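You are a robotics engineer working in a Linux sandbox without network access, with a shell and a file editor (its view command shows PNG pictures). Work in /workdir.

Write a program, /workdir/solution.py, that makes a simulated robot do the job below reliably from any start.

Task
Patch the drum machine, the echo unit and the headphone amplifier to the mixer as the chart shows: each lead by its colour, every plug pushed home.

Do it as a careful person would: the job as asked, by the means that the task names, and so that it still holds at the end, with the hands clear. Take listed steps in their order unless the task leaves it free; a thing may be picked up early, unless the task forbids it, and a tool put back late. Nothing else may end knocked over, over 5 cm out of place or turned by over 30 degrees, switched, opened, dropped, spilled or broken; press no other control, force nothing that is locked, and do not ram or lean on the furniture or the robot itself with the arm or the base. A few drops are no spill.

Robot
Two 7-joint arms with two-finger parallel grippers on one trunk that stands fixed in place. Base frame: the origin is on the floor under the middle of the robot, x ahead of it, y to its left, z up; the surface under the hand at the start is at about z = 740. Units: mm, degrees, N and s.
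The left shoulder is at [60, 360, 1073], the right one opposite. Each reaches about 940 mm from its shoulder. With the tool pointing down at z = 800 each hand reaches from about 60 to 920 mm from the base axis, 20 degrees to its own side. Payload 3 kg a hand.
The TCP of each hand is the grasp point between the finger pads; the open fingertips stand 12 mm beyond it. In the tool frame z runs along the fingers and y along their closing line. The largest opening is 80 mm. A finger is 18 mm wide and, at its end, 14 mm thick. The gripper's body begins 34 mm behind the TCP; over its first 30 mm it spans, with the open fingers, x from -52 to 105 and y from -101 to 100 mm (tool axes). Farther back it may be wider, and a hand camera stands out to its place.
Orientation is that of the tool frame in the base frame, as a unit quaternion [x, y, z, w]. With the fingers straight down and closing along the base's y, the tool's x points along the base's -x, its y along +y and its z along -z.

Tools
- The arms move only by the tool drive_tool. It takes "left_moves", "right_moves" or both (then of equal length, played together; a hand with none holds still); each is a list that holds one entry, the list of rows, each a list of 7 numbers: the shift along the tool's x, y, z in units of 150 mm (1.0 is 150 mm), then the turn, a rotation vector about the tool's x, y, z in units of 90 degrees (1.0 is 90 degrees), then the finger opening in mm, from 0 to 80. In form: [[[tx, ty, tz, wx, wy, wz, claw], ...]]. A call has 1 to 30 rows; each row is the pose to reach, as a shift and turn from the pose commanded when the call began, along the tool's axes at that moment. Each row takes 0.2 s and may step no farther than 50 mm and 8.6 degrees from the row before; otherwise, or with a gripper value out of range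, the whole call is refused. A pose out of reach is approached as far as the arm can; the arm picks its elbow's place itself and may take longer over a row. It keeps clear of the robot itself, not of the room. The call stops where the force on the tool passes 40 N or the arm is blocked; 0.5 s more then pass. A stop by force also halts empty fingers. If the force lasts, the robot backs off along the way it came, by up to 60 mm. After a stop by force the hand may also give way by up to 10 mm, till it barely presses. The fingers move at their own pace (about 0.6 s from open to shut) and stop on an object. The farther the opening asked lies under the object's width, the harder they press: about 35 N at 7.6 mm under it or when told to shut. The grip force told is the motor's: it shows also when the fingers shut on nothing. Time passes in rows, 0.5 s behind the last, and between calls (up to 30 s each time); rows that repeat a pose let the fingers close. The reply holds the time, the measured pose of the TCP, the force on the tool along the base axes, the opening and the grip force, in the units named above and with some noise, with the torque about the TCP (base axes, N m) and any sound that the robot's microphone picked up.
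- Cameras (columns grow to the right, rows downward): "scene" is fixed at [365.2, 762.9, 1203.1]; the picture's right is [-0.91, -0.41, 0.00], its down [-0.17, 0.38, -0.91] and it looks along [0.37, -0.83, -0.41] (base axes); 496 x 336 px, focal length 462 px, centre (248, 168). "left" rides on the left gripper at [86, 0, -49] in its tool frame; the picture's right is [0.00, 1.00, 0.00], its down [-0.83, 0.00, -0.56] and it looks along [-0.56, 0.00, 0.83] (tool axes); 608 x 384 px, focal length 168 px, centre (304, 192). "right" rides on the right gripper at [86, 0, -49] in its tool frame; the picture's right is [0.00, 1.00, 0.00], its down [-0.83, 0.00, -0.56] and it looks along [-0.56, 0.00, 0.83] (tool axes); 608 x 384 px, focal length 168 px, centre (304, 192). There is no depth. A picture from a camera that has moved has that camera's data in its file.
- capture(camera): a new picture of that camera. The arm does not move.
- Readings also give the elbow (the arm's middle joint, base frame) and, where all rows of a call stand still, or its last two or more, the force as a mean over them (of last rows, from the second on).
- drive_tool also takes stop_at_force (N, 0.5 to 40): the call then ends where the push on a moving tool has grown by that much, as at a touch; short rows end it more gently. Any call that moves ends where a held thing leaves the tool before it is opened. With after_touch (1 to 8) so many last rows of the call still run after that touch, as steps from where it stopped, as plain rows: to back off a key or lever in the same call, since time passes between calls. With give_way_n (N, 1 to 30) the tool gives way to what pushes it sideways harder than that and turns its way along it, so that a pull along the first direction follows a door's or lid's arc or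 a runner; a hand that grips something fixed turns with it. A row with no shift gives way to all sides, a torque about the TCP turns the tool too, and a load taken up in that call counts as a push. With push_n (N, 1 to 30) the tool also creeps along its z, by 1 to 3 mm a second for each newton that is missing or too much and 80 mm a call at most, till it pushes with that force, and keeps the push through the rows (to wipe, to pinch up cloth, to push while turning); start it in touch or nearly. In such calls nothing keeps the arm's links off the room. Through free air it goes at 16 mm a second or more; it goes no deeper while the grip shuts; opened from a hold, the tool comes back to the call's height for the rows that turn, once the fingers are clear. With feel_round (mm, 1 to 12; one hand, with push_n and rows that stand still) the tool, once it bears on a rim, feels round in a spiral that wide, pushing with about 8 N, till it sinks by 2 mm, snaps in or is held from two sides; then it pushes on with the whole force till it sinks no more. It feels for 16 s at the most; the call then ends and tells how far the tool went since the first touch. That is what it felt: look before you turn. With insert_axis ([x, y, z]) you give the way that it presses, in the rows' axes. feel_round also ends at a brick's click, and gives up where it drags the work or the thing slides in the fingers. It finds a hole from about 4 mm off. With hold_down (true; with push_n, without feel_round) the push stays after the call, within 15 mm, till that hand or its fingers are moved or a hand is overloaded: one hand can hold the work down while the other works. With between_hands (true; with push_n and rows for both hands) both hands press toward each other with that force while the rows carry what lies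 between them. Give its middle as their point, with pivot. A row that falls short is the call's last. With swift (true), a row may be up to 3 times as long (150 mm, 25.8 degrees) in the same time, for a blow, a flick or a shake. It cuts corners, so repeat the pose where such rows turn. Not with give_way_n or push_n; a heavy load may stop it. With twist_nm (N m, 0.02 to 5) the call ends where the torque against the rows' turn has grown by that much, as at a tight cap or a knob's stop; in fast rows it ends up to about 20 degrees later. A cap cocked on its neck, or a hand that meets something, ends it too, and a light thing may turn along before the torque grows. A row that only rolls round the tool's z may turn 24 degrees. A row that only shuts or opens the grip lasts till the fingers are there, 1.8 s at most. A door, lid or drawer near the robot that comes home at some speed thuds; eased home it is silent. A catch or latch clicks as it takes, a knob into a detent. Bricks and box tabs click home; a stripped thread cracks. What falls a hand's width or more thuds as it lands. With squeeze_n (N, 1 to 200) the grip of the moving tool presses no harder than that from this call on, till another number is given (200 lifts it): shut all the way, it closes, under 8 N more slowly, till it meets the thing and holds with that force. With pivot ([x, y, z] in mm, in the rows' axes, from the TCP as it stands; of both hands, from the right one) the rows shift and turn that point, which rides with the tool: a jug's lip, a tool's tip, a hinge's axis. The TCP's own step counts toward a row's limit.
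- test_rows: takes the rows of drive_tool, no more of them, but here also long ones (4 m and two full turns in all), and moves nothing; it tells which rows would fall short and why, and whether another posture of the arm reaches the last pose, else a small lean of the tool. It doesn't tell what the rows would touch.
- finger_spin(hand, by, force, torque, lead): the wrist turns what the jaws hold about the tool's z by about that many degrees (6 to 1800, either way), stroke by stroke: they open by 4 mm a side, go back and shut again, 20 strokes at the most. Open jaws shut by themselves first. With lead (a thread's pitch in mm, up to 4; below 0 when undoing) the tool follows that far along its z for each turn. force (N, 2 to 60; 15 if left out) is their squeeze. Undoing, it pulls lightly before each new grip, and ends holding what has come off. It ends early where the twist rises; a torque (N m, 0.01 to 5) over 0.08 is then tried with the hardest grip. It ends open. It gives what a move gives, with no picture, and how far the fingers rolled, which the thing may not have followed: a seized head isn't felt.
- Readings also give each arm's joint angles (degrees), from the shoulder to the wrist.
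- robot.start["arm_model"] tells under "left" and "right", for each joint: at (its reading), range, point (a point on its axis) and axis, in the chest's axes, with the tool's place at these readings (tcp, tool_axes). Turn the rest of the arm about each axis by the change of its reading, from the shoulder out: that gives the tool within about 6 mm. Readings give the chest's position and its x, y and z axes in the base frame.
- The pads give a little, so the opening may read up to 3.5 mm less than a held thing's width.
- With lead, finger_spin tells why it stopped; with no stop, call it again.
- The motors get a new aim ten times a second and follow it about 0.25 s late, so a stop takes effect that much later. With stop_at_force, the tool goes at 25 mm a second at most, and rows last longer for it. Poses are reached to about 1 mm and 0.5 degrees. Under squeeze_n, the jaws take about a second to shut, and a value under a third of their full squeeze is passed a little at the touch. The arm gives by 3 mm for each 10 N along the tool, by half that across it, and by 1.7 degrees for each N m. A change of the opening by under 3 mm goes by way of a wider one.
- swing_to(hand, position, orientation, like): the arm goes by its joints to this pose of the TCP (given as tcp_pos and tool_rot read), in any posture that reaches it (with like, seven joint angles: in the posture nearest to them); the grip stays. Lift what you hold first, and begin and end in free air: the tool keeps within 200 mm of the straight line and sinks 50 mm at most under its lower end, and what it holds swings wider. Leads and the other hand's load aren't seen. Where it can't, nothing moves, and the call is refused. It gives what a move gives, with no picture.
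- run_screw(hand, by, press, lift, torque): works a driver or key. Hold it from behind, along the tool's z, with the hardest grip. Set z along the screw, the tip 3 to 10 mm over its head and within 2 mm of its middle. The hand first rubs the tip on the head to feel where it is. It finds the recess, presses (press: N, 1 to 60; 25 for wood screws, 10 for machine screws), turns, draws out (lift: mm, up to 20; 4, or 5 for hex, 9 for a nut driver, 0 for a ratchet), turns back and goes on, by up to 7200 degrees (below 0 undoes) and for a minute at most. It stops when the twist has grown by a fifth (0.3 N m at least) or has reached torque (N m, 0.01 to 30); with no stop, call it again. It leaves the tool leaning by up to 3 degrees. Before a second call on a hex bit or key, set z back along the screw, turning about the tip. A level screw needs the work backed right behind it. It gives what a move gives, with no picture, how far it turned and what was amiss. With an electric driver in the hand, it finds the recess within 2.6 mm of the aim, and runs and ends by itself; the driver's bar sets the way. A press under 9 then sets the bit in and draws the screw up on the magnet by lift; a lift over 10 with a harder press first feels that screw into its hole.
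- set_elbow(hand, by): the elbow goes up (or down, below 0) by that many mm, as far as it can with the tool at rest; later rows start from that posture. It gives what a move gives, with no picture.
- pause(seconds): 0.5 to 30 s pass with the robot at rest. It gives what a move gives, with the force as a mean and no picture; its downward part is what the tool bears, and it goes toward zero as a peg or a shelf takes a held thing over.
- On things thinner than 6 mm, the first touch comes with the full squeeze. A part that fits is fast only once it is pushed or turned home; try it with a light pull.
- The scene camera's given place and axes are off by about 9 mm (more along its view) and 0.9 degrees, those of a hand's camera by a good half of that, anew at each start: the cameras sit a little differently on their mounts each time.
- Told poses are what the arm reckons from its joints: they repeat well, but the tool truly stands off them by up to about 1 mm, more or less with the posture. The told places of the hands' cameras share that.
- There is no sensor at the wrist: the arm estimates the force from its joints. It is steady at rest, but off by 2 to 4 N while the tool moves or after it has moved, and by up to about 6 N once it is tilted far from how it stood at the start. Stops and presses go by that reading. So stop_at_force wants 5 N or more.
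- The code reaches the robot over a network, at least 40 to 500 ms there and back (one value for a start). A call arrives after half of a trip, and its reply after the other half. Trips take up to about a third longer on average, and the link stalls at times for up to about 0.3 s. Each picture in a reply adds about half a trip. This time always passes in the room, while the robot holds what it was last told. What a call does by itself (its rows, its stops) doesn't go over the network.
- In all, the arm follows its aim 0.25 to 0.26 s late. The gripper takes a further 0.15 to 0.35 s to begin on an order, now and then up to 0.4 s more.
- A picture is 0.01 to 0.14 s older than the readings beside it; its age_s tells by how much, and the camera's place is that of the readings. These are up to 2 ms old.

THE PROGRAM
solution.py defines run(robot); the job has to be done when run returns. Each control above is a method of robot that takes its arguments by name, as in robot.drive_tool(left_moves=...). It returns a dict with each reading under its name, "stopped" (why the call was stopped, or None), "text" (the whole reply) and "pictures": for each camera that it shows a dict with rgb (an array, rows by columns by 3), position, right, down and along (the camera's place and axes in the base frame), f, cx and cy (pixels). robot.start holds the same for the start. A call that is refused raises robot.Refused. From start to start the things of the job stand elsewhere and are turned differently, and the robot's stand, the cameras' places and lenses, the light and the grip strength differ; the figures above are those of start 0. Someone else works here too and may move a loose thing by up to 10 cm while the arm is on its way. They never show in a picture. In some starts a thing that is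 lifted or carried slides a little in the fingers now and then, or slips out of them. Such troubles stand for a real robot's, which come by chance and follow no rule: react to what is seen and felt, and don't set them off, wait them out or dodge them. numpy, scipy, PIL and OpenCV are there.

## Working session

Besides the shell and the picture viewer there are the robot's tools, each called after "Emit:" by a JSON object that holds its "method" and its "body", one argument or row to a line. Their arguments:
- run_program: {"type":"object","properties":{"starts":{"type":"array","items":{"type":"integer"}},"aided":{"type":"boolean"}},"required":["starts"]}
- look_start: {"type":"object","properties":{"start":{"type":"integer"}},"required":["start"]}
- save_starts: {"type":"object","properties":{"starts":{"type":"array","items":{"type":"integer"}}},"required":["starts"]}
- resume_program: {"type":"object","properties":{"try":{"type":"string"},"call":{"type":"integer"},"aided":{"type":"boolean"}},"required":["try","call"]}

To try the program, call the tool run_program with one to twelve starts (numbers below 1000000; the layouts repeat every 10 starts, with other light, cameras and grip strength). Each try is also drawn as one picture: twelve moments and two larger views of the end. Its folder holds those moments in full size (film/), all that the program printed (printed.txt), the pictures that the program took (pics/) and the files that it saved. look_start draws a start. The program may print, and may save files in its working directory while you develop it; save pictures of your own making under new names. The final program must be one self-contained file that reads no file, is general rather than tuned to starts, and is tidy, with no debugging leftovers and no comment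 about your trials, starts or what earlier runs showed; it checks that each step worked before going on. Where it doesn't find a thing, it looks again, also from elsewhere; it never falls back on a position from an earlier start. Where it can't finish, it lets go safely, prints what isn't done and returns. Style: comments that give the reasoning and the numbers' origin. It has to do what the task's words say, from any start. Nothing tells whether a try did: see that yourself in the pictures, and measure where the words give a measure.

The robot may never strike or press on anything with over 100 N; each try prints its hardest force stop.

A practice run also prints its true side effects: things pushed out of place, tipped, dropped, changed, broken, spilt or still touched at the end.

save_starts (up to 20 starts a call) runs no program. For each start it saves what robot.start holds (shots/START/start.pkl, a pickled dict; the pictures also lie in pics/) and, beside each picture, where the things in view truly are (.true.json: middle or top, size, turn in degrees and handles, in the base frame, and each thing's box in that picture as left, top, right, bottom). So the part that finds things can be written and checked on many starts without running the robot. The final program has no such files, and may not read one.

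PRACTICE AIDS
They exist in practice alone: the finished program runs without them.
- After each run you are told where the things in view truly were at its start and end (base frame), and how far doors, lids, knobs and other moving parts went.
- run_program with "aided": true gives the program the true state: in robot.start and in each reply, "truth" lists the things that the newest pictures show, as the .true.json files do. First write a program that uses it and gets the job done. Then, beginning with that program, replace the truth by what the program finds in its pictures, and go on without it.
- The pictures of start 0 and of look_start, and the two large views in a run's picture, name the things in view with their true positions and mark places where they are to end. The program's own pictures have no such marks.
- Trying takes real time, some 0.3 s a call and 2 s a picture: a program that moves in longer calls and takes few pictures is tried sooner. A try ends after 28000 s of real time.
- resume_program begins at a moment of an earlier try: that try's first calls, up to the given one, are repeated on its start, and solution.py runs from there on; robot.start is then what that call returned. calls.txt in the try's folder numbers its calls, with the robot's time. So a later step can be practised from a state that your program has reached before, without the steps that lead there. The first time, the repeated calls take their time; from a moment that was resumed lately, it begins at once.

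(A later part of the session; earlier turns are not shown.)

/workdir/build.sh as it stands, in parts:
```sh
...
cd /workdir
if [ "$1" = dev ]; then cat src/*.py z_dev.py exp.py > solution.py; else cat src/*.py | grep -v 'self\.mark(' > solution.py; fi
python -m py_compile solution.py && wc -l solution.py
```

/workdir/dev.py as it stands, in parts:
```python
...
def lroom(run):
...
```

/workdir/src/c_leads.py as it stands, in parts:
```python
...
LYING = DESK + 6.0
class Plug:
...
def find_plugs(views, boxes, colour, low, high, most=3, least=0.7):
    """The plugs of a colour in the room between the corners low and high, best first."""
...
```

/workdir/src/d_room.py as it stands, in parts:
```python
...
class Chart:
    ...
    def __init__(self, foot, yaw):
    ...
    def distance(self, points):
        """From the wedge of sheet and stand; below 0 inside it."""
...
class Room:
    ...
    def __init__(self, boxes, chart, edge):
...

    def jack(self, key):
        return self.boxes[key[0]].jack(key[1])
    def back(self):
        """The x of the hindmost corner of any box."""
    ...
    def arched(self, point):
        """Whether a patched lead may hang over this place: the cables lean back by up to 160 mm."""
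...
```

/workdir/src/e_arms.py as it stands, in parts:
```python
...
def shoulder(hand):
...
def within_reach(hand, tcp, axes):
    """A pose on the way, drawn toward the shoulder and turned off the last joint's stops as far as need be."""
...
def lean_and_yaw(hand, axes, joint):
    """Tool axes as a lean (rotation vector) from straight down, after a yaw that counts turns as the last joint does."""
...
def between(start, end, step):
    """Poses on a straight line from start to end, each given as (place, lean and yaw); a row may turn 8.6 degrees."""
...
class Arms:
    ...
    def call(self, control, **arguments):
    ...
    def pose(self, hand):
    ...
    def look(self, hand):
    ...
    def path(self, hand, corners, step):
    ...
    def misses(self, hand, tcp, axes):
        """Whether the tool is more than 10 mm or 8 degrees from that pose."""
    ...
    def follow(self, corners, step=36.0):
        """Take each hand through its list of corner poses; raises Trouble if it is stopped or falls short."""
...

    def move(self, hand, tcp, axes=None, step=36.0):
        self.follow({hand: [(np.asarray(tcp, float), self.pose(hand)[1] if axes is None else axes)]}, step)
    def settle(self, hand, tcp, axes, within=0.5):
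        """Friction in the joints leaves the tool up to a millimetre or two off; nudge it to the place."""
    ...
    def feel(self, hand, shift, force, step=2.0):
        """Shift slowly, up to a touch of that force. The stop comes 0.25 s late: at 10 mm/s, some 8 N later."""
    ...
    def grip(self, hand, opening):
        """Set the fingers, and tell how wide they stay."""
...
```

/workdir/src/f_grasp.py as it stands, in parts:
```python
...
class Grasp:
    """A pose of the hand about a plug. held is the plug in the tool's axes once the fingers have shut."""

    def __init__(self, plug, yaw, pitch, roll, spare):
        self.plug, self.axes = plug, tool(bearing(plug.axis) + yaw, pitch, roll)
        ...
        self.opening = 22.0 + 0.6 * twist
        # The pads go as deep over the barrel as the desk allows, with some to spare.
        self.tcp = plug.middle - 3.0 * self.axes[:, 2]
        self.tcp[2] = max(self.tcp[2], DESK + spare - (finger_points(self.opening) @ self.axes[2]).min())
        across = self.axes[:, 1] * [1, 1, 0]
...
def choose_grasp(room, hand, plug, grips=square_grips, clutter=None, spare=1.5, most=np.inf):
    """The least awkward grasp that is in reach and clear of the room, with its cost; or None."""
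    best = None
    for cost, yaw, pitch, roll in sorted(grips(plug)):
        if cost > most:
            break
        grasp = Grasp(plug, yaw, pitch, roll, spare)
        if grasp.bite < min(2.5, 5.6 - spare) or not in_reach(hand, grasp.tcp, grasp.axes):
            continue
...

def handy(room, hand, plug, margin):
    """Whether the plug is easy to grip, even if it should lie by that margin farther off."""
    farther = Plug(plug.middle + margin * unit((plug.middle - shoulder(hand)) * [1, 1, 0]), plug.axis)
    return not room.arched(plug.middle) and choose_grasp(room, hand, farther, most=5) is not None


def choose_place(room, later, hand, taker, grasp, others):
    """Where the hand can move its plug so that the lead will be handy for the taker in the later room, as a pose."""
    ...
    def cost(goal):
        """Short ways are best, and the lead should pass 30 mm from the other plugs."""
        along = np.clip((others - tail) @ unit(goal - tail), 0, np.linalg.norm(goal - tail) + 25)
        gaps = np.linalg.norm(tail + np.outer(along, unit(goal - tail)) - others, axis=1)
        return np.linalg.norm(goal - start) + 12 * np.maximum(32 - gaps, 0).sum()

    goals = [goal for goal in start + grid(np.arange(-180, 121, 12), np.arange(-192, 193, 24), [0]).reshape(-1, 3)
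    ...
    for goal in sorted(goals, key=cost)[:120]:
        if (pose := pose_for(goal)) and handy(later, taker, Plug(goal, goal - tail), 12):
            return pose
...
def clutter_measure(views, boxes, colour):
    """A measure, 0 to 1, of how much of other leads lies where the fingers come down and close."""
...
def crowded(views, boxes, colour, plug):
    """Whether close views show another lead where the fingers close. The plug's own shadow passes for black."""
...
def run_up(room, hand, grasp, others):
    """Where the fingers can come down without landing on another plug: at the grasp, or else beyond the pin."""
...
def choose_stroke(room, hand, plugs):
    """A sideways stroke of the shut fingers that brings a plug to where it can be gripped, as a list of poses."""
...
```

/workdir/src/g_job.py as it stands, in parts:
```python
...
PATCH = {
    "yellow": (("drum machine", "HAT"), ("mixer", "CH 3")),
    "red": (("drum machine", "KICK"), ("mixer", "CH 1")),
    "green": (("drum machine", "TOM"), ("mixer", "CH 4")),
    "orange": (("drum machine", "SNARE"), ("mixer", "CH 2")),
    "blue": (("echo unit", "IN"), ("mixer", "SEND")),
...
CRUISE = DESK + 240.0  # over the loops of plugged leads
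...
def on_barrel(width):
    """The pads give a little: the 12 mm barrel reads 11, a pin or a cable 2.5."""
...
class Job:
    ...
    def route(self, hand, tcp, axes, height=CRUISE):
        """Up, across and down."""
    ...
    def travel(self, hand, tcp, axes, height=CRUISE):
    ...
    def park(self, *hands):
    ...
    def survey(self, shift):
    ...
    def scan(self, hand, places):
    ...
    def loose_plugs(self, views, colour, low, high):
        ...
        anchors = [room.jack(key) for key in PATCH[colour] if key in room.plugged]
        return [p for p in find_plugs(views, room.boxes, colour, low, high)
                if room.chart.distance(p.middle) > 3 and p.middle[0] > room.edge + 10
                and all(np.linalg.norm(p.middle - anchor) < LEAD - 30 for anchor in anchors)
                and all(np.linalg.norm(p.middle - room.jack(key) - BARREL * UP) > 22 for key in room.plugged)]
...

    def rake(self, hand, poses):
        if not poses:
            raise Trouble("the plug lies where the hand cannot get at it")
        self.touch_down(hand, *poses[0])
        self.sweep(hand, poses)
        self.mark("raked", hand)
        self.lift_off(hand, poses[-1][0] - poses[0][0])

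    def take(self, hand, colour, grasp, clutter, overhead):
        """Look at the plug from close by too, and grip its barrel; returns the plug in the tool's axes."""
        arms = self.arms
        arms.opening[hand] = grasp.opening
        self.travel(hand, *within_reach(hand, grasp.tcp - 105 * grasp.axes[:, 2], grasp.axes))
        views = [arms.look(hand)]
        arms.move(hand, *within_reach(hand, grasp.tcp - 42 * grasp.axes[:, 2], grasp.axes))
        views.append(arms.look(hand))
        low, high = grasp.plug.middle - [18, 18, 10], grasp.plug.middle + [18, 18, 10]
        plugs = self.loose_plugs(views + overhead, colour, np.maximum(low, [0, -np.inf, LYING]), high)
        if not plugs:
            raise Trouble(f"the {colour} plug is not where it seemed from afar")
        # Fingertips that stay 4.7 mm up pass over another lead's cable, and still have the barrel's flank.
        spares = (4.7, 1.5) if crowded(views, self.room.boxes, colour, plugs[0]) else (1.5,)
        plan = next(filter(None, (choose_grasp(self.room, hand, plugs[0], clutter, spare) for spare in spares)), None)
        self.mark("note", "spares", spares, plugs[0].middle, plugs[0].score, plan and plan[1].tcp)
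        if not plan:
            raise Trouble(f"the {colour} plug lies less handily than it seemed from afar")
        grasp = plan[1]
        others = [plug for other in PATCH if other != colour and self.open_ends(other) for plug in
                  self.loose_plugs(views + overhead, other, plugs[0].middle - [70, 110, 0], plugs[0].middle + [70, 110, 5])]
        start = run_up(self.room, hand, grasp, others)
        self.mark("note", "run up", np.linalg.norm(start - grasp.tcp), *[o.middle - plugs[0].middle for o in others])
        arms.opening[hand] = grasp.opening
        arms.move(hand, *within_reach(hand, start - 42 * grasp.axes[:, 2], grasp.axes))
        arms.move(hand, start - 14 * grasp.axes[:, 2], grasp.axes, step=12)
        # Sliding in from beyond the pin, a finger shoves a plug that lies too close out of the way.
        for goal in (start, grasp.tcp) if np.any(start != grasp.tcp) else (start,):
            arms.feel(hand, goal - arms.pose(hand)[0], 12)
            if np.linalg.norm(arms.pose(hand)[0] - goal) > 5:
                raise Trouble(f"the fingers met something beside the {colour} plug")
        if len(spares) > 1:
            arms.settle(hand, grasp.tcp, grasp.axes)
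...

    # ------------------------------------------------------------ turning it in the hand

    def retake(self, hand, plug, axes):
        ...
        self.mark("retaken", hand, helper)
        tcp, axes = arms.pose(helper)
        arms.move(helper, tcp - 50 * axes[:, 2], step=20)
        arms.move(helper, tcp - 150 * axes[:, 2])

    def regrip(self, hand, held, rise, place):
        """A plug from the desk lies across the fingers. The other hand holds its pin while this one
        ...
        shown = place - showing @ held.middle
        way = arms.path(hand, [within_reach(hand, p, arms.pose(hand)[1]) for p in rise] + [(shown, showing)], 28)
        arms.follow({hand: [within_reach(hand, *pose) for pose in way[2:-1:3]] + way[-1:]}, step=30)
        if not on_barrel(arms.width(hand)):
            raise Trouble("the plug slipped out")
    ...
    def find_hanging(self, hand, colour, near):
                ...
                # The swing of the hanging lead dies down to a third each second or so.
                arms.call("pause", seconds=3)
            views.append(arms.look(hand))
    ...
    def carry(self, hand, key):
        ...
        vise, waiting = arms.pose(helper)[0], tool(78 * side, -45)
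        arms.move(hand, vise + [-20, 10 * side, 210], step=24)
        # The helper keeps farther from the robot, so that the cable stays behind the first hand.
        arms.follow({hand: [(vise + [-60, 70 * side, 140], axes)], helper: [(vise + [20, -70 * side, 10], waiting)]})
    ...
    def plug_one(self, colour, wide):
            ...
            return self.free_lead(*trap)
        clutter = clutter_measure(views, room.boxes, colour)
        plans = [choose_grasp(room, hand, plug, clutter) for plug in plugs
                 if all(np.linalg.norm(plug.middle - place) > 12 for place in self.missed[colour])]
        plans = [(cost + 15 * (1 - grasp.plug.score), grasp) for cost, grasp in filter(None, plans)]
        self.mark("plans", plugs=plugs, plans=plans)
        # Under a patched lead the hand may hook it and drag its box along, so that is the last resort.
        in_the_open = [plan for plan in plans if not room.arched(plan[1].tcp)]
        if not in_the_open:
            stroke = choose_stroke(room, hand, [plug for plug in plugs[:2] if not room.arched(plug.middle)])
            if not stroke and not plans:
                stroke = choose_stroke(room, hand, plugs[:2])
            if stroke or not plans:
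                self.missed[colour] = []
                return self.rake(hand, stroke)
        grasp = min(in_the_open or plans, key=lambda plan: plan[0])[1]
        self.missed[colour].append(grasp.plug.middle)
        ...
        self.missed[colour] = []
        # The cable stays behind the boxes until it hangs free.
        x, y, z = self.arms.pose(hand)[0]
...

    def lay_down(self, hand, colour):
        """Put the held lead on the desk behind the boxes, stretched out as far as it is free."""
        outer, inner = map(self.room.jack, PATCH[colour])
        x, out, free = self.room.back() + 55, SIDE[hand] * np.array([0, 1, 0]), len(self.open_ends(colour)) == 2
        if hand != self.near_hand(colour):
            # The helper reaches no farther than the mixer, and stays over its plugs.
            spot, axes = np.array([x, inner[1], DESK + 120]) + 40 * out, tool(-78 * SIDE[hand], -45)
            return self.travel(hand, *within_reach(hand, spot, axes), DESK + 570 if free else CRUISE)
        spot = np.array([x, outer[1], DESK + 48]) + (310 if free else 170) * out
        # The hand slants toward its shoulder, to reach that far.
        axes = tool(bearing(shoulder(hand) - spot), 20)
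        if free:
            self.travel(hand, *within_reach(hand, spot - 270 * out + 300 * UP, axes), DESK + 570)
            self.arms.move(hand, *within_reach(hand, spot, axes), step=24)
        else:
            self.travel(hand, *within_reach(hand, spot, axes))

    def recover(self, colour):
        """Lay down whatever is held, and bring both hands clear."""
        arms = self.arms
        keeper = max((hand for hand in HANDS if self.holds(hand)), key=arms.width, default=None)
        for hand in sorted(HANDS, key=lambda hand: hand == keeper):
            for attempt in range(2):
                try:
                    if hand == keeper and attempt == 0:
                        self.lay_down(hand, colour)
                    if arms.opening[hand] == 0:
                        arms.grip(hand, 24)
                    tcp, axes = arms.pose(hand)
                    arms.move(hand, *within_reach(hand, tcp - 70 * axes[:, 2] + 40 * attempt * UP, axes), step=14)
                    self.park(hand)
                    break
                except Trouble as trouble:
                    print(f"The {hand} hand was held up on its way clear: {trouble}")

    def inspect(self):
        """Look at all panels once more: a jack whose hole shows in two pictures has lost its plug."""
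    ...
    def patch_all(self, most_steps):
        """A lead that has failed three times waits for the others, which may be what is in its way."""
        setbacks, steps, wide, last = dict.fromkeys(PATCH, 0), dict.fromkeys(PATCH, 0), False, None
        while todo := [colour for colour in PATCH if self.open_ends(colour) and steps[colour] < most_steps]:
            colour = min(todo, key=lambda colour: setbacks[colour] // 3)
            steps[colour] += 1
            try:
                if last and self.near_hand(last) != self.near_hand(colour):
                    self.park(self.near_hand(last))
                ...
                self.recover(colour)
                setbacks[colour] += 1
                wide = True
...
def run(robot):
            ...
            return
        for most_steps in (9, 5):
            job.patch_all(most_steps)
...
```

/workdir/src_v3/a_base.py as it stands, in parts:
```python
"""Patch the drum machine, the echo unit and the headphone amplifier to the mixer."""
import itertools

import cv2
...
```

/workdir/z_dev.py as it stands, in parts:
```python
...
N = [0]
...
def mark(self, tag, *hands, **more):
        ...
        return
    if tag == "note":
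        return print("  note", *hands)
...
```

```bash
cd /workdir && cat > ed.py <<'E'
def sub(f,a,b,n=1):
    f='src/'+f if '/' not in f and not f.startswith('z_') else f
    s=open(f).read(); assert s.count(a)>=1,(f,a); open(f,'w').write(s.replace(a,b,n))
def cut(f,a,b,new):
    f='src/'+f if '/' not in f and not f.startswith('z_') else f
    s=open(f).read(); i=s.index(a); j=s.index(b,i); open(f,'w').write(s[:i]+new+s[j:])
E
python - <<'E'
from ed import *
f='f_grasp.py'
sub(f,'def __init__(self, plug, yaw, pitch, roll, spare):','def __init__(self, plug, yaw, pitch, roll, lowest):')
sub(f,'''        # The pads go as deep over the barrel as the desk allows, with some to spare.
''','''        # The pads go as deep over the barrel as they may.
''')
sub(f,'DESK + spare - (finger_points','lowest - (finger_points')
sub(f,'''    best = None
    for cost, yaw, pitch, roll in sorted(grips(plug)):''','''    best, floor = None, max([DESK] + [box.middle[2] + 1 for box in room.boxes.values() if box.distance(plug.middle - 30 * UP) < 0])
    for cost, yaw, pitch, roll in sorted(grips(plug)):''')
sub(f,'Grasp(plug, yaw, pitch, roll, spare)\n','Grasp(plug, yaw, pitch, roll, floor + spare)\n')
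f='e_arms.py'
sub(f,'''    def move(self, hand, tcp''','''    def skirt(self, hand, corners):
        """As follow, for a long way that would leave the arm's reach in between."""
        way = self.path(hand, corners, 28)
        self.follow({hand: [within_reach(hand, *pose) for pose in way[2:-1:3]] + way[-1:]}, step=30)

    def move(self, hand, tcp''')
f='d_room.py'
sub(f,'''    def jack(self, key):''','''    def with_plugs(self, plugged):
        room = copy.copy(self)
        room.plugged = plugged
        return room

    def jack(self, key):''')
sub('a_base.py','import itertools\n','import copy\nimport itertools\n')
f='g_job.py'
sub(f,'''        way = arms.path(hand, [within_reach(hand, p, arms.pose(hand)[1]) for p in rise] + [(shown, showing)], 28)
        arms.follow({hand: [within_reach(hand, *pose) for pose in way[2:-1:3]] + way[-1:]}, step=30)
''','''        arms.skirt(hand, [within_reach(hand, p, arms.pose(hand)[1]) for p in rise] + [(shown, showing)])
''')
sub(f,'''        return [p for p in find_plugs(views, room.boxes, colour, low, high)
                if room.chart.distance(p.middle) > 3 and p.middle[0] > room.edge + 10
''','''        plugs = find_plugs(views, room.boxes, colour, low, high)
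        if colour == "black":
            # Shadows and the edges of dark casings pass for it.
            plugs = [p for p in plugs if min(box.distance(p.middle) for box in room.boxes.values()) > 14
                     and p.middle[2] < LYING + 25]
        return [p for p in plugs if room.chart.distance(p.middle) > 3 and p.middle[0] > room.edge + 10
''')
cut(f,'    def rake(self','    # ------------------------------------------------------------ turning it','''    def rake(self, hand, poses):
        self.touch_down(hand, *poses[0])
        self.sweep(hand, poses)
        self.mark("raked", hand)
        self.lift_off(hand, poses[-1][0] - poses[0][0])

    def other_plugs(self, views, colour, near, reach):
        return [plug for other in PATCH if other != colour and self.open_ends(other) for plug in
                self.loose_plugs(views, other, [*near[:2] - reach, LYING], [*near[:2] + reach, LYING + 5])]

    def take(self, hand, colour, grasp, grips, clutter, overhead):
        """Look at the plug from close by too, grip its barrel and lift it a little; returns the grasp as it was made."""
        arms = self.arms
        self.missed[colour].append(grasp.plug.middle)
        arms.opening[hand] = grasp.opening
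        self.travel(hand, *within_reach(hand, grasp.tcp - 105 * grasp.axes[:, 2], grasp.axes))
        views = [arms.look(hand)]
        arms.move(hand, *within_reach(hand, grasp.tcp - 42 * grasp.axes[:, 2], grasp.axes))
        views.append(arms.look(hand))
        low, high = grasp.plug.middle - [18, 18, 10], grasp.plug.middle + [18, 18, 10]
        plugs = self.loose_plugs(views + overhead, colour, np.maximum(low, [0, -np.inf, LYING]), high)
        if not plugs:
            raise Trouble(f"the {colour} plug is not where it seemed from afar")
        # Fingertips that stay 4.7 mm up pass over another lead's cable, and still have the barrel's flank.
        spares = (4.7, 1.5) if grips is square_grips and crowded(views, self.room.boxes, colour, plugs[0]) else (1.5,)
        plan = next(filter(None, (choose_grasp(self.room, hand, plugs[0], grips, clutter, spare) for spare in spares)), None)
        self.mark("note", "spares", spares, plugs[0].middle, plugs[0].score, plan and (plan[0], plan[1].tcp, plan[1].opening))
        if not plan:
            raise Trouble(f"the {colour} plug lies less handily than it seemed from afar")
        grasp = plan[1]
        others = self.other_plugs(views + overhead, colour, plugs[0].middle, np.array([70, 110]))
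        start = run_up(self.room, hand, grasp, others)
        self.mark("note", "run up", np.linalg.norm(start - grasp.tcp), *[o.middle - plugs[0].middle for o in others])
        arms.opening[hand] = grasp.opening
        if arms.misses(hand, arms.pose(hand)[0], grasp.axes):
            # A new turn of the hand is made clear of the boxes.
            self.travel(hand, *within_reach(hand, start - 105 * grasp.axes[:, 2], grasp.axes), DESK + 130)
        arms.move(hand, *within_reach(hand, start - 42 * grasp.axes[:, 2], grasp.axes))
        arms.move(hand, start - 14 * grasp.axes[:, 2], grasp.axes, step=12)
        # Sliding in from beyond the pin, a finger shoves a plug that lies too close out of the way.
        for goal in (start, grasp.tcp) if np.any(start != grasp.tcp) else (start,):
            arms.feel(hand, goal - arms.pose(hand)[0], 12)
            if np.linalg.norm(arms.pose(hand)[0] - goal) > 5:
                raise Trouble(f"the fingers met something beside the {colour} plug")
        if len(spares) > 1:
            arms.settle(hand, grasp.tcp, grasp.axes)
        width = arms.grip(hand, 0)
        self.mark("note", "width", width)
        if not (on_barrel(width) if grips is square_grips else self.holds(hand)):
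            arms.grip(hand, grasp.opening)
            raise Trouble(f"the fingers did not shut on the {colour} barrel alone")
        self.mark("taken", hand)
        self.missed[colour] = []
        tcp, axes = arms.pose(hand)
        grasp.held.middle += (grasp.tcp - tcp) @ axes * [1, 0, 1]
        arms.move(hand, tcp + 20 * UP, step=10)
        return grasp

    def untried(self, colour, plugs):
        return [p for p in plugs if all(np.linalg.norm(p.middle - place) > 12 for place in self.missed[colour])]

    def bring_in(self, colour, plugs, views, later):
        """Move a lead that lies awkwardly, by either plug and with either hand; False if there is no way to."""
        arms, room, taker = self.arms, self.room, self.near_hand(colour)
        plugs = sorted((p for p in plugs[:2] if not room.arched(p.middle)), key=lambda p: -SIDE[taker] * p.middle[1])
        clutter, free = clutter_measure(views, room.boxes, colour), len(self.open_ends(colour)) == 2
        for plug, hand in itertools.product(self.untried(colour, plugs), (taker, OTHER[taker])):
            plan = choose_grasp(room, hand, plug, askew_grips, clutter)
            others = plan and self.other_plugs(views, colour, plug.middle, np.array([180, 230]))
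            place = plan and free and choose_place(room, later, hand, taker, plan[1], others)
            self.mark("note", "bring", hand, plug.middle, plan and (plan[0], plan[1].opening), place and place[0])
            if place or plan and hand == taker:
                break
        else:
            stroke = choose_stroke(room, taker, plugs)
            if stroke:
                self.missed[colour] = []
                self.rake(taker, stroke)
            return bool(stroke)
        if hand != taker:
            self.park(taker)
        grasp = self.take(hand, colour, plan[1], askew_grips, clutter, views)
        place = free and choose_place(room, later, hand, taker, grasp, others)
        if place:
            arms.follow({hand: [(place[0] + 10 * UP, place[1]), place]}, step=12)
            self.mark("placed", hand)
            arms.grip(hand, grasp.opening + 6)
            arms.move(hand, *within_reach(hand, place[0] - 50 * place[1][:, 2], place[1]), step=14)
        if not place or hand != taker:
            self.recover(colour)
        return True

    def make_ready(self):
        """While no lead hangs in the way, bring in those that would be hard to get at when their turn comes."""
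        room = self.room
        for hand in HANDS:
            ys, views, plugged = room.middle + SIDE[hand] * np.arange(500, 0, -120), None, {}
            for colour, keys in PATCH.items():
                for _ in range(4 * (self.near_hand(colour) == hand)):
                    try:
                        seen, views = views or self.scan(hand, [(790, y, DESK + 180) for y in ys]), None
                        plugs = self.loose_plugs(seen, colour, (room.edge, ys.min() - 130, LYING), (980, ys.max() + 130, LYING + 20))
                        self.mark("ready", colour=colour, plugs=plugs)
                        later = room.with_plugs(plugged)
                        if (any(handy(later, hand, plug, 6) for plug in plugs) or self.trapping_box(seen, colour, plugs)
                                or not self.bring_in(colour, plugs, seen, later)):
                            views = seen
                            break
                    except Trouble as trouble:
                        print(f"{colour} lead: {trouble}")
                        self.mark("trouble", *HANDS)
                        self.recover(colour)
                plugged.update(dict.fromkeys(keys, colour))
            self.park(hand)
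        self.missed = {colour: [] for colour in PATCH}

''')
sub(f,'arms.call("pause", seconds=3)','arms.call("pause", seconds=4.5)')
sub(f,'''                tcp, axes = arms.pose(helper)
                return Plug((plug.middle''','''                tcp, axes = arms.pose(helper)
                arms.move(hand, tcp + [-20, 10 * side, 210], step=24)
                if not self.holds(helper):
                    raise Trouble("the pin slipped out")
                return Plug((plug.middle''')
sub(f,'''                tcp, axes = arms.pose(helper)
                arms.follow({helper: [(tcp - 70 * axes[:, 2], axes), waiting],''','''                arms.grip(helper, 50)
                tcp, axes = arms.pose(helper)
                arms.follow({helper: [(tcp - 70 * axes[:, 2], axes), waiting],''')
sub(f,'''        arms.move(hand, vise + [-20, 10 * side, 210], step=24)
''','')
cut(f,'''        clutter = clutter_measure(views, room.boxes, colour)
        plans =''','''        # The cable stays behind the boxes until''','''        clutter = clutter_measure(views, room.boxes, colour)
        plans = [choose_grasp(room, hand, plug, square_grips, clutter) for plug in self.untried(colour, plugs)]
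        plans = [(cost + 15 * (1 - grasp.plug.score), grasp) for cost, grasp in filter(None, plans)]
        self.mark("plans", plugs=plugs, plans=plans)
        # Under a patched lead the hand may hook it and drag its box along, so that is the last resort.
        in_the_open = [plan for plan in plans if not room.arched(plan[1].tcp)]
        if not in_the_open and self.missed[colour]:
            self.missed[colour] = []
        if not in_the_open and self.bring_in(colour, plugs, views, room):
            return None
        if not plans:
            raise Trouble("the plug lies where the hand cannot get at it")
        grasp = min(in_the_open or plans, key=lambda plan: plan[0])[1]
        held = self.take(hand, colour, grasp, square_grips, clutter, views).held
''')
cut(f,'    def lay_down(self','    def inspect(self','''    def lay_down(self, hand, colour):
        """Put the held lead on the desk, stretched out as far as it is free."""
        room, side, free = self.room, SIDE[hand], len(self.open_ends(colour)) == 2
        outer, inner = map(room.jack, PATCH[colour])
        if hand != self.near_hand(colour):
            # The helper reaches no farther than the mixer, and stays over its plugs.
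            spots, axes = [(room.back() + 55, inner[1] + 40 * side, DESK + 120)], tool(-78 * side, -45)
        else:
            # A free lead is laid from front to back, beyond the ends of the others.
            lane = room.middle + 525 * side
            spots = [(660, lane, DESK + 300), (820, lane, DESK + 48)] if free else [(room.back() + 55, outer[1] + 170 * side, DESK + 48)]
            # The hand slants toward its shoulder, to reach that far.
            axes = tool(bearing(shoulder(hand) - spots[-1]), 20)
        spots = [within_reach(hand, spot, axes) for spot in spots]
        self.arms.skirt(hand, self.route(hand, *spots[0], DESK + 570 if free else CRUISE) + spots[1:])

    def recover(self, colour):
        """Lay down whatever is held, and bring both hands clear."""
        arms = self.arms
        keeper = max((hand for hand in HANDS if self.holds(hand)), key=arms.width, default=None)
        for hand in sorted(HANDS, key=lambda hand: hand == keeper):
            for attempt in range(3):
                try:
                    if hand == keeper and attempt < 2 and self.holds(hand):
                        self.lay_down(hand, colour)
                    if arms.opening[hand] == 0:
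                        arms.grip(hand, max(arms.width(hand) + 14, 24))
                    tcp, axes = arms.pose(hand)
                    arms.move(hand, *within_reach(hand, tcp - 70 * axes[:, 2] + 30 * attempt * UP, axes), step=14)
                    self.park(hand)
                    break
                except Trouble as trouble:
                    print(f"The {hand} hand was held up on its way clear: {trouble}")

''')
sub(f,'''        """A lead that has failed three times waits for the others, which may be what is in its way."""
        setbacks, steps, wide, last = dict.fromkeys(PATCH, 0), dict.fromkeys(PATCH, 0), False, None
        while todo := [colour for colour in PATCH if self.open_ends(colour) and steps[colour] < most_steps]:
            colour = min(todo, key=lambda colour: setbacks[colour] // 3)
''','''        """A lead that has failed three times waits for the others, which may be what is in its way.
        The lead whose jacks are in front of its own waits with it."""
        column = {colour: PANELS[box]["jacks"][label][1] for colour, (_, (box, label)) in PATCH.items()}
        setbacks, steps, wide, last = dict.fromkeys(column.values(), 0), dict.fromkeys(PATCH, 0), False, None
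        while todo := [colour for colour in PATCH if self.open_ends(colour) and steps[colour] < most_steps]:
            colour = min(todo, key=lambda colour: setbacks[column[colour]] // 3)
''')
sub(f,'setbacks[colour] += 1','setbacks[column[colour]] += 1')
sub(f,'''        for most_steps in (9, 5):''','''        job.make_ready()
        for most_steps in (9, 5):''')
sub(f,'''        if not in_the_open and self.missed[colour]:
            self.missed[colour] = []
        if not in_the_open and self.bring_in(colour, plugs, views, room):
            return None
''','''        if not in_the_open:
            self.missed[colour] = []
            if self.bring_in(colour, plugs, views, room):
                return None
''')
sub('z_dev.py','''    if tag == "note":''','''    if tag == "ready":
        dump(f"state{CALLS[0]:04d}.pkl", state(self))
        return print("== ready", more["colour"], *[f"{p.middle} b{bearing(p.axis):.0f} s{p.score:.2f};" for p in more["plugs"]], T, f"v={N[0]}")
    if tag == "note":''')
E
cat > t38.py <<'E'
exec(open('dev.py').read())
import sys
for s in map(int,sys.argv[1:]):
    R=lroom(f'017_start1{s}'); V,B=survey(s); plugged={}
    P={c:[p for p in find_plugs(V,B,c,(620,-680,LYING),(960,520,LYING+10),most=4) if c!='black' or min(b.distance(p.middle) for b in B.values())>14][:2] for c in PATCH}
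    for c,keys in PATCH.items():
        taker='left' if keys[0][0]=='drum machine' else 'right'; later=R.with_plugs(plugged); t=time.time()
        plugs=sorted(P[c],key=lambda p:-SIDE[taker]*p.middle[1])
        if not any(handy(later,taker,p,6) for p in plugs):
            out=[]
            for p,hand in itertools.product(plugs,(taker,OTHER[taker])):
                plan=choose_grasp(R,hand,p,askew_grips)
                place=plan and choose_place(R,later,hand,taker,plan[1],[q for d in P if d!=c for q in P[d]])
                out.append(f"{hand[0]} {p.middle[:2].round()} "+(f"cost {plan[0]:.1f} tw {(plan[1].opening-22)/.6:.0f} {lean_and_yaw(hand,plan[1].axes,0).round()} -> {place and place[0].round()}" if plan else '-'))
                if place: break
            print(s,c,*out,f'{time.time()-t:.1f}s',sep=' | ')
        plugged.update(dict.fromkeys(keys,c))
E
(python t38.py 0 1 2 3 4 > v/o1 & python t38.py 5 6 7 8 9 > v/o2; wait; cat v/o1 v/o2)
```

```text
0 | yellow | l [926. 247.] cost 6.2 tw 64 [   8.  -39.    0. -169.] -> [840. 247. 766.] | 1.8s
1 | green | l [875. 319.] cost 1.2 tw 24 [ 22. -11.   0.  64.] -> [862. 340. 766.] | 0.3s
1 | black | r [ 880. -446.] cost 1.0 tw 24 [-18. -10.   0. 119.] -> [ 843. -445.  766.] | 0.3s
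3 | green | l [908. 412.] cost 2.1 tw 32 [  28.  -22.    0. -128.] -> [859. 411. 766.] | 0.9s
4 | green | l [930. 358.] cost 3.7 tw 40 [  22.  -33.    0. -141.] -> [796. 333. 768.] | 3.6s
5 | green | l [913. 204.] cost 4.8 tw 56 [  15.  -37.    0. -158.] -> [839. 228. 766.] | 2.6s
5 | black | r [ 876. -229.] cost 1.9 tw 32 [-24. -19.   0. 128.] -> [ 839. -135.  766.] | 0.7s
6 | green | l [872. 316.] cost 0.9 tw 8 [-14.  -6.   0.  99.] -> [859. 341. 767.] | 0.2s
7 | black | r [ 911. -529.] cost 4.2 tw 40 [-24. -32.   0. 139.] -> [ 861. -528.  768.] | 1.4s
8 | black | r [ 887. -493.] cost 3.3 tw 48 [ 21. -21.   0.  45.] -> [ 862. -543.  766.] | 1.2s
9 | green | l [881. 201.] cost 1.4 tw 24 [-27. -13.   0. -65.] -> [773. 179. 766.] | 1.2s
```

```bash
cd /workdir && python - <<'E'
from ed import *
f='f_grasp.py'
sub(f,'''def handy(room, hand, plug, margin):
    """Whether the plug is easy to grip, even if it should lie by that margin farther off."""''','''def handy(room, hand, plug, margin, most):
    """Whether the plug can be gripped at no more than that cost, even if it should lie by that margin farther off."""''')
sub(f,'farther, most=5)','farther, most=most)')
sub(f,'def choose_place(room, later, hand, taker, grasp, others):','def choose_place(room, later, hand, taker, grasp, others, clutter):')
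sub(f,'''and the lead should pass 30 mm from the other plugs."""''','''the lead should pass 32 mm from the other plugs, and the plug lie on no cable."""''')
sub(f,'''        return np.linalg.norm(goal - start) + 12 * np.maximum(32 - gaps, 0).sum()
''','''        covered = clutter(goal, tool(bearing(goal - tail)), 22)
        return np.linalg.norm(goal - start) + 12 * np.maximum(32 - gaps, 0).sum() + 70 * covered
''')
sub(f,'Plug(goal, goal - tail), 12)','Plug(goal, goal - tail), 10, 5)')
f='g_job.py'
sub(f,'handy(later, hand, plug, 6)','handy(later, hand, plug, 5, 6.5)')
sub(f,'taker, plan[1], others)','taker, plan[1], others, clutter)')
sub(f,'taker, grasp, others)','taker, grasp, others, clutter)')
E
cat > exp.py <<'E'
MARKS += ["taken", "placed"]; SCENES += ["taken"]
def run(robot):
    job = Job(robot); job.survey((0, 0, 0)); job.park(*HANDS); job.make_ready(); scene(job, "end")
E
./build.sh dev; cat build.sh
```

```text
1799 solution.py
#!/bin/bash
cd /workdir
if [ "$1" = dev ]; then cat src/*.py z_dev.py exp.py > solution.py; else cat src/*.py | grep -v 'self\.mark(' > solution.py; fi
python -m py_compile solution.py && wc -l solution.py
```

Emit:
{"method": "run_program", "body": {
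  "starts": [10,14,15,17,18,19],
  "aided": true
}}

```text
start 10: the program ran to its end; ended at 199 s after 102 calls; force stops 0; side effects: none; picture: runs/025_start10/film.png
truly, at the start (base frame, mm): red patch lead middle [716.0, 115.0, 743.0]; red jack plug middle [669.0, 277.0, 747.0], turned 109.0 degrees; red jack plug middle [763.0, -48.0, 746.0], turned -1.0 degrees; orange patch lead middle [800.0, 170.0, 743.0]; orange jack plug middle [803.0, 338.0, 746.0], turned 178.0 degrees; orange jack plug middle [797.0, 1.0, 746.0], turned 0.0 degrees; yellow patch lead middle [871.0, 89.0, 745.0]; yellow jack plug middle [928.0, 249.0, 746.0], turned 165.0 degrees; yellow jack plug middle [811.0, -69.0, 746.0], turned -19.0 degrees; green patch lead middle [870.0, 126.0, 743.0]; green jack plug middle [871.0, 293.0, 746.0], turned -21.0 degrees; green jack plug middle [860.0, -39.0, 746.0], turned -47.0 degrees; blue patch lead middle [767.0, -347.0, 744.0]; blue jack plug middle [749.0, -179.0, 746.0], turned -178.0 degrees; blue jack plug middle [783.0, -515.0, 746.0], turned -6.0 degrees; purple patch lead middle [766.0, -368.0, 743.0]
truly, at the end (base frame, mm): red patch lead middle [716.0, 115.0, 743.0]; red jack plug middle [669.0, 277.0, 747.0], turned 109.0 degrees; red jack plug middle [763.0, -48.0, 746.0], turned -1.0 degrees; orange patch lead middle [799.0, 170.0, 743.0]; orange jack plug middle [803.0, 338.0, 746.0], turned 168.0 degrees; orange jack plug middle [797.0, 0.0, 746.0], turned 101.0 degrees; yellow patch lead middle [788.0, 134.0, 745.0]; yellow jack plug middle [822.0, 284.0, 746.0], turned -126.0 degrees; yellow jack plug middle [828.0, -26.0, 746.0], turned -72.0 degrees; green patch lead middle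 [786.0, 138.0, 745.0]; green jack plug middle [774.0, 298.0, 746.0], turned -12.0 degrees; green jack plug middle [856.0, -13.0, 746.0], turned -99.0 degrees; blue patch lead middle [767.0, -347.0, 744.0]; blue jack plug middle [749.0, -179.0, 746.0], turned -178.0 degrees; blue jack plug middle [783.0, -515.0, 746.0], turned -6.0 degrees; purple patch lead middle [766.0, -368.0, 743.0]

start 14: the program ran to its end; ended at 138 s after 75 calls; force stops 0; side effects: none; picture: runs/025_start14/film.png
truly, at the start (base frame, mm): red patch lead middle [758.0, 233.0, 743.0]; red jack plug middle [756.0, 402.0, 746.0], turned 179.0 degrees; red jack plug middle [761.0, 64.0, 746.0], turned 179.0 degrees; orange patch lead middle [796.0, 239.0, 743.0]; orange jack plug middle [796.0, 408.0, 746.0], turned 179.0 degrees; orange jack plug middle [796.0, 70.0, 746.0], turned 1.0 degrees; yellow patch lead middle [836.0, 221.0, 743.0]; yellow jack plug middle [842.0, 390.0, 746.0], turned 178.0 degrees; yellow jack plug middle [831.0, 52.0, 746.0], turned -1.0 degrees; green patch lead middle [901.0, 194.0, 743.0]; green jack plug middle [931.0, 360.0, 746.0], turned 173.0 degrees; green jack plug middle [872.0, 27.0, 746.0], turned 170.0 degrees; blue patch lead middle [758.0, -248.0, 744.0]; blue jack plug middle [764.0, -79.0, 746.0], turned 167.0 degrees; blue jack plug middle [762.0, -417.0, 746.0], turned -72.0 degrees; purple patch lead middle [790.0, -187.0, 743.0]
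truly, at the end (base frame, mm): red patch lead middle [758.0, 233.0, 743.0]; red jack plug middle [756.0, 402.0, 746.0], turned 179.0 degrees; red jack plug middle [761.0, 64.0, 746.0], turned 179.0 degrees; orange patch lead middle [796.0, 239.0, 743.0]; orange jack plug middle [796.0, 408.0, 746.0], turned 179.0 degrees; orange jack plug middle [796.0, 70.0, 746.0], turned 1.0 degrees; yellow patch lead middle [836.0, 221.0, 743.0]; yellow jack plug middle [842.0, 390.0, 746.0], turned -15.0 degrees; yellow jack plug middle [831.0, 52.0, 746.0], turned 93.0 degrees; green patch lead middle [836.0, 286.0, 746.0]; green jack plug middle [859.0, 446.0, 747.0], turned -118.0 degrees; green jack plug middle [867.0, 122.0, 746.0], turned 58.0 degrees; blue patch lead middle [758.0, -248.0, 744.0]; blue jack plug middle [764.0, -79.0, 746.0], turned 167.0 degrees; blue jack plug middle [762.0, -417.0, 746.0], turned -72.0 degrees; purple patch lead middle [790.0, -187.0, 743.0]

start 15: the program ran to its end; ended at 183 s after 103 calls; force stops 0; side effects: none; picture: runs/025_start15/film.png
truly, at the start (base frame, mm): red patch lead middle [747.0, 113.0, 743.0]; red jack plug middle [740.0, 282.0, 746.0], turned -179.0 degrees; red jack plug middle [755.0, -55.0, 746.0], turned -179.0 degrees; orange patch lead middle [782.0, 63.0, 743.0]; orange jack plug middle [779.0, 232.0, 746.0], turned -180.0 degrees; orange jack plug middle [785.0, -106.0, 746.0], turned 2.0 degrees; yellow patch lead middle [828.0, 120.0, 743.0]; yellow jack plug middle [822.0, 289.0, 746.0], turned -179.0 degrees; yellow jack plug middle [835.0, -49.0, 746.0], turned 3.0 degrees; green patch lead middle [877.0, 42.0, 743.0]; green jack plug middle [913.0, 207.0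, 746.0], turned 171.0 degrees; green jack plug middle [841.0, -123.0, 746.0], turned 167.0 degrees; blue patch lead middle [742.0, -374.0, 743.0]; blue jack plug middle [758.0, -205.0, 746.0], turned -6.0 degrees; blue jack plug middle [726.0, -542.0, 746.0], turned -27.0 degrees; purple patch lead middle [823.0, -275.0, 745.0]
truly, at the end (base frame, mm): red patch lead middle [747.0, 113.0, 743.0]; red jack plug middle [740.0, 282.0, 746.0], turned -179.0 degrees; red jack plug middle [755.0, -55.0, 746.0], turned -179.0 degrees; orange patch lead middle [782.0, 63.0, 743.0]; orange jack plug middle [779.0, 232.0, 746.0], turned -180.0 degrees; orange jack plug middle [785.0, -106.0, 746.0], turned 2.0 degrees; yellow patch lead middle [828.0, 120.0, 743.0]; yellow jack plug middle [822.0, 289.0, 746.0], turned 77.0 degrees; yellow jack plug middle [835.0, -49.0, 746.0], turned 170.0 degrees; green patch lead middle [831.0, 65.0, 746.0]; green jack plug middle [831.0, 232.0, 746.0], turned 177.0 degrees; green jack plug middle [846.0, -103.0, 746.0], turned 3.0 degrees; blue patch lead middle [742.0, -374.0, 743.0]; blue jack plug middle [758.0, -205.0, 746.0], turned -6.0 degrees; blue jack plug middle [726.0, -542.0, 746.0], turned -27.0 degrees; purple patch lead middle [823.0, -275.0, 745.0]

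start 17: the program ran to its end; ended at 286 s after 156 calls; force stops 0; side effects: none; picture: runs/025_start17/film.png
truly, at the start (base frame, mm): red patch lead middle [738.0, 54.0, 743.0]; red jack plug middle [725.0, 222.0, 746.0], turned -177.0 degrees; red jack plug middle [752.0, -115.0, 746.0], turned -177.0 degrees; orange patch lead middle [791.0, 71.0, 744.0]; orange jack plug middle [811.0, 237.0, 746.0], turned -126.0 degrees; orange jack plug middle [795.0, -97.0, 746.0], turned -3.0 degrees; yellow patch lead middle [846.0, 72.0, 743.0]; yellow jack plug middle [848.0, 240.0, 746.0], turned 179.0 degrees; yellow jack plug middle [845.0, -98.0, 746.0], turned 1.0 degrees; green patch lead middle [791.0, 141.0, 743.0]; green jack plug middle [770.0, 308.0, 746.0], turned -54.0 degrees; green jack plug middle [817.0, -25.0, 746.0], turned -148.0 degrees; blue patch lead middle [728.0, -418.0, 743.0]; blue jack plug middle [720.0, -587.0, 746.0], turned -24.0 degrees; purple patch lead middle [787.0, -401.0, 743.0]; purple jack plug middle [801.0, -233.0, 746.0], turned 12.0 degrees
truly, at the end (base frame, mm): red patch lead middle [738.0, 54.0, 743.0]; red jack plug middle [725.0, 222.0, 746.0], turned -177.0 degrees; red jack plug middle [752.0, -115.0, 746.0], turned -177.0 degrees; orange patch lead middle [792.0, 72.0, 744.0]; orange jack plug middle [811.0, 238.0, 746.0], turned 173.0 degrees; orange jack plug middle [795.0, -97.0, 746.0], turned 8.0 degrees; yellow patch lead middle [823.0, 52.0, 745.0]; yellow jack plug middle [782.0, 216.0, 747.0], turned -74.0 degrees; yellow jack plug middle [856.0, -114.0, 746.0], turned 22.0 degrees; green patch lead middle [791.0, 141.0, 743.0]; green jack plug middle [770.0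, 308.0, 746.0], turned -71.0 degrees; green jack plug middle [817.0, -25.0, 746.0], turned -65.0 degrees; blue patch lead middle [728.0, -418.0, 743.0]; blue jack plug middle [736.0, -249.0, 746.0], turned -3.0 degrees; blue jack plug middle [720.0, -587.0, 746.0], turned -24.0 degrees; purple patch lead middle [787.0, -401.0, 743.0]

start 18: the program ran to its end; ended at 257 s after 123 calls; force stops 0; side effects: none; picture: runs/025_start18/film.png
truly, at the start (base frame, mm): red patch lead middle [730.0, 147.0, 743.0]; red jack plug middle [717.0, 316.0, 746.0], turned -166.0 degrees; red jack plug middle [742.0, -21.0, 746.0], turned 6.0 degrees; orange patch lead middle [807.0, 110.0, 744.0]; orange jack plug middle [804.0, 279.0, 746.0], turned -89.0 degrees; orange jack plug middle [811.0, -59.0, 746.0], turned -165.0 degrees; yellow patch lead middle [808.0, 192.0, 743.0]; yellow jack plug middle [785.0, 360.0, 746.0], turned -171.0 degrees; yellow jack plug middle [831.0, 25.0, 746.0], turned -41.0 degrees; green patch lead middle [855.0, 102.0, 743.0]; green jack plug middle [855.0, 271.0, 746.0], turned -177.0 degrees; green jack plug middle [855.0, -67.0, 746.0], turned 180.0 degrees; blue patch lead middle [746.0, -341.0, 743.0]; blue jack plug middle [763.0, -173.0, 746.0], turned -6.0 degrees; blue jack plug middle [728.0, -509.0, 746.0], turned -28.0 degrees; purple patch lead middle [793.0, -382.0, 743.0]
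truly, at the end (base frame, mm): red patch lead middle [730.0, 147.0, 743.0]; red jack plug middle [717.0, 316.0, 746.0], turned -166.0 degrees; red jack plug middle [742.0, -21.0, 746.0], turned 6.0 degrees; orange patch lead middle [807.0, 110.0, 744.0]; orange jack plug middle [804.0, 279.0, 746.0], turned -89.0 degrees; orange jack plug middle [811.0, -59.0, 746.0], turned -165.0 degrees; yellow patch lead middle [808.0, 192.0, 743.0]; yellow jack plug middle [785.0, 360.0, 746.0], turned -171.0 degrees; yellow jack plug middle [831.0, 25.0, 746.0], turned -41.0 degrees; green patch lead middle [855.0, 102.0, 743.0]; green jack plug middle [855.0, 271.0, 746.0], turned -177.0 degrees; green jack plug middle [855.0, -67.0, 746.0], turned 180.0 degrees; blue patch lead middle [746.0, -341.0, 743.0]; blue jack plug middle [763.0, -173.0, 746.0], turned -6.0 degrees; blue jack plug middle [728.0, -509.0, 746.0], turned -28.0 degrees; purple patch lead middle [793.0, -382.0, 743.0]

start 19: the program ran to its end; ended at 151 s after 73 calls; force stops 0; side effects: none; picture: runs/025_start19/film.png
truly, at the start (base frame, mm): red patch lead middle [733.0, 137.0, 743.0]; red jack plug middle [733.0, 306.0, 746.0], turned 178.0 degrees; red jack plug middle [734.0, -32.0, 746.0], turned 179.0 degrees; orange patch lead middle [774.0, 55.0, 743.0]; orange jack plug middle [794.0, 222.0, 746.0], turned 172.0 degrees; orange jack plug middle [753.0, -113.0, 746.0], turned -6.0 degrees; yellow patch lead middle [825.0, 96.0, 743.0]; yellow jack plug middle [837.0, 265.0, 746.0], turned 175.0 degrees; yellow jack plug middle [812.0, -72.0, 746.0], turned -3.0 degrees; green patch lead middle [884.0, 35.0, 743.0]; green jack plug middle [881.0, 204.0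, 746.0], turned -176.0 degrees; green jack plug middle [887.0, -134.0, 746.0], turned -179.0 degrees; blue patch lead middle [746.0, -383.0, 743.0]; blue jack plug middle [750.0, -214.0, 746.0], turned -2.0 degrees; blue jack plug middle [741.0, -552.0, 746.0], turned -23.0 degrees; purple patch lead middle [788.0, -436.0, 743.0]
truly, at the end (base frame, mm): red patch lead middle [733.0, 137.0, 743.0]; red jack plug middle [733.0, 306.0, 746.0], turned 178.0 degrees; red jack plug middle [734.0, -32.0, 746.0], turned 179.0 degrees; orange patch lead middle [774.0, 55.0, 743.0]; orange jack plug middle [794.0, 222.0, 746.0], turned 164.0 degrees; orange jack plug middle [753.0, -113.0, 746.0], turned -6.0 degrees; yellow patch lead middle [825.0, 96.0, 743.0]; yellow jack plug middle [837.0, 265.0, 746.0], turned 175.0 degrees; yellow jack plug middle [812.0, -72.0, 746.0], turned -4.0 degrees; green patch lead middle [826.0, 50.0, 745.0]; green jack plug middle [757.0, 204.0, 746.0], turned -64.0 degrees; green jack plug middle [885.0, -108.0, 746.0], turned 27.0 degrees; blue patch lead middle [746.0, -383.0, 743.0]; blue jack plug middle [750.0, -214.0, 746.0], turned -2.0 degrees; blue jack plug middle [741.0, -552.0, 746.0], turned -23.0 degrees; purple patch lead middle [788.0, -436.0, 743.0]
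```

```bash
cd /workdir; for s in 10 14 15 17 18 19; do echo "--- $s"; cut -c1-200 runs/025_start$s/log.txt | grep -v 'spares\|run up\|swing\|^  \[v' | awk '/^== ready/{l=$0; next} {if(l)print l; l=""; print}' | sed 's/  */ /g'; done
```

```text
--- 10
== ready yellow [811.2 -65.9 746. ] b-108 s0.96; [926.8 243.5 746. ] b74 s0.87; t=48 c=35 v=21
 note bring left [926.8 243.5 746. ] (np.float64(5.857233560090703), 60.4) [840.9 243.2 766.5]
 note width 10.6
== ready green [860.8 -35.7 746. ] b-102 s0.97; [870.7 291.7 746. ] b88 s0.81; t=109 c=62 v=30
 note bring left [870.7 291.7 746. ] (np.float64(0.9741367455165548), 36.4) [798.3 268.7 765.9]
 note width 10.8
--- 14
== ready green [871.6 30.1 746. ] b-99 s0.97; [929.9 356. 746. ] b80 s0.95; t=50 c=35 v=21
 note bring left [929.9 356. 746. ] (np.float64(3.7239002267573693), 46.0) [868. 427.3 768.4]
 note width 10.5
--- 15
== ready green [ 842.7 -121.1 746. ] b-102 s0.97; [913.2 203.3 746. ] b78 s0.96; t=45 c=35 v=21
 note bring left [913.2 203.3 746. ] (np.float64(4.790566893424036), 55.6) [827.4 226.6 766.5]
 note width 26.4
== ready black [ 877.1 -229.9 746. ] b97 s0.91; [ 917.6 -561.9 746. ] b-83 s0.89; t=124 c=74 v=35
 note bring right [ 917.6 -561.9 746. ] (np.float64(5.857233560090703), 60.4) [ 843.8 -561.2 766.5]
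 note width 26.9
--- 17
== ready yellow [845.6 -95.3 746. ] b-90 s0.95; t=46 c=35 v=21
 note bring left [845.6 -95.3 746. ] None None
 note bring right [845.6 -95.3 746. ] (np.float64(2.0020542875007816), 41.2) [ 844.5 -236.5 766.4]
 note width 11.2
== ready yellow [866.6 81.6 746. ] b98 s0.92; [ 852.6 -244.4 746. ] b-114 s0.90; t=111 c=66 v=30
 note bring left [866.6 81.6 746. ] (np.float64(1.3746938775510205), 36.4) [805.8 178.9 766.4]
 note width 11.2
== ready yellow [ 858. -138.1 746. ] b-87 s0.95; [803.5 185.5 752. ] b113 s0.92; t=158 c=91 v=39
 note bring left [803.5 185.5 752. ] (np.float64(1.513904034069586), 22.0) [779.8 209.4 765.9]
 note width 11.2
== ready black [ 869.7 -198.5 746. ] b97 s0.89; [ 909.8 -529.5 746. ] b-83 s0.85; t=223 c=127 v=53
 note bring right [ 909.8 -529.5 746. ] (np.float64(3.7239002267573693), 46.0) [ 859.9 -528.8 768.4]
 note width 11.2
--- 18
== ready black [ 878. -160.4 746. ] b92 s0.96; [ 886.8 -492.9 746. ] b-89 s0.90; t=85 c=46 v=26
 note bring right [ 886.8 -492.9 746. ] (np.float64(3.294693877551021), 50.8) [ 861.7 -541.9 766.4]
 note width 10.8
== ready black [ 886.4 -222. 746. ] b96 s0.94; [ 861.8 -545.5 746. ] b-121 s0.89; t=146 c=71 v=35
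 note bring right [ 861.8 -545.5 746. ] (np.float64(0.6109750566893424), 31.6) [ 825.1 -570.2 765.9]
 note width 11.1
== ready black [ 891. -254.8 746. ] b89 s0.91; [ 823.6 -572.3 746. ] b-129 s0.91; t=197 c=96 v=44
 note bring right [ 823.6 -572.3 746. ] (np.float64(0.02040816326530612), 22.0) [ 811.4 -596.5 764.2]
 note width 11.1
--- 19
== ready green [ 886.9 -130.8 746. ] b-88 s0.97; [881. 200.7 746. ] b91 s0.95; t=58 c=35 v=21
 note bring left [881. 200.7 746. ] (np.float64(1.3746938775510205), 36.4) [760.4 202.1 766.4]
 note width 10.8
```

```bash
cd /workdir && cat t33.py; python t33.py 025_start17:18:yellow:848,240,746 025_start17:19:yellow:848,240,746 025_start17:20:yellow:848,240,746 025_start17:17:yellow:848,240,746
```

```text
exec(open('dev.py').read())
import sys
# t33.py run:view:colour:x,y,z ...  crops around a point
a=[];b=[]
for arg in sys.argv[1:]:
    r,n,c,p=arg.split(':'); v=lv(r,f'v{int(n):03d}')[0]
    P=np.array([float(x) for x in p.split(',')]) if p else v.tcp+45*v.tool[:,2]
    u=v.project(P).round().astype(int); h=int(np.clip(45*v.f/np.linalg.norm(P-v.eye),20,70))
    cut=lambda im: cv2.resize(cv2.getRectSubPix(np.float32(im),(2*h,2*h),tuple(map(float,u))),(200,200),interpolation=cv2.INTER_NEAREST)
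    a.append(cut(v.rgb/v.white)); b.append(np.repeat(cut(colour_maps(v)[c])[...,None],3,2)*255)
    if c=='green': print(arg,(v.rgb/v.white)[u[1]-2:u[1]+3,u[0]].round())
sheet(a+b,len(a))
```

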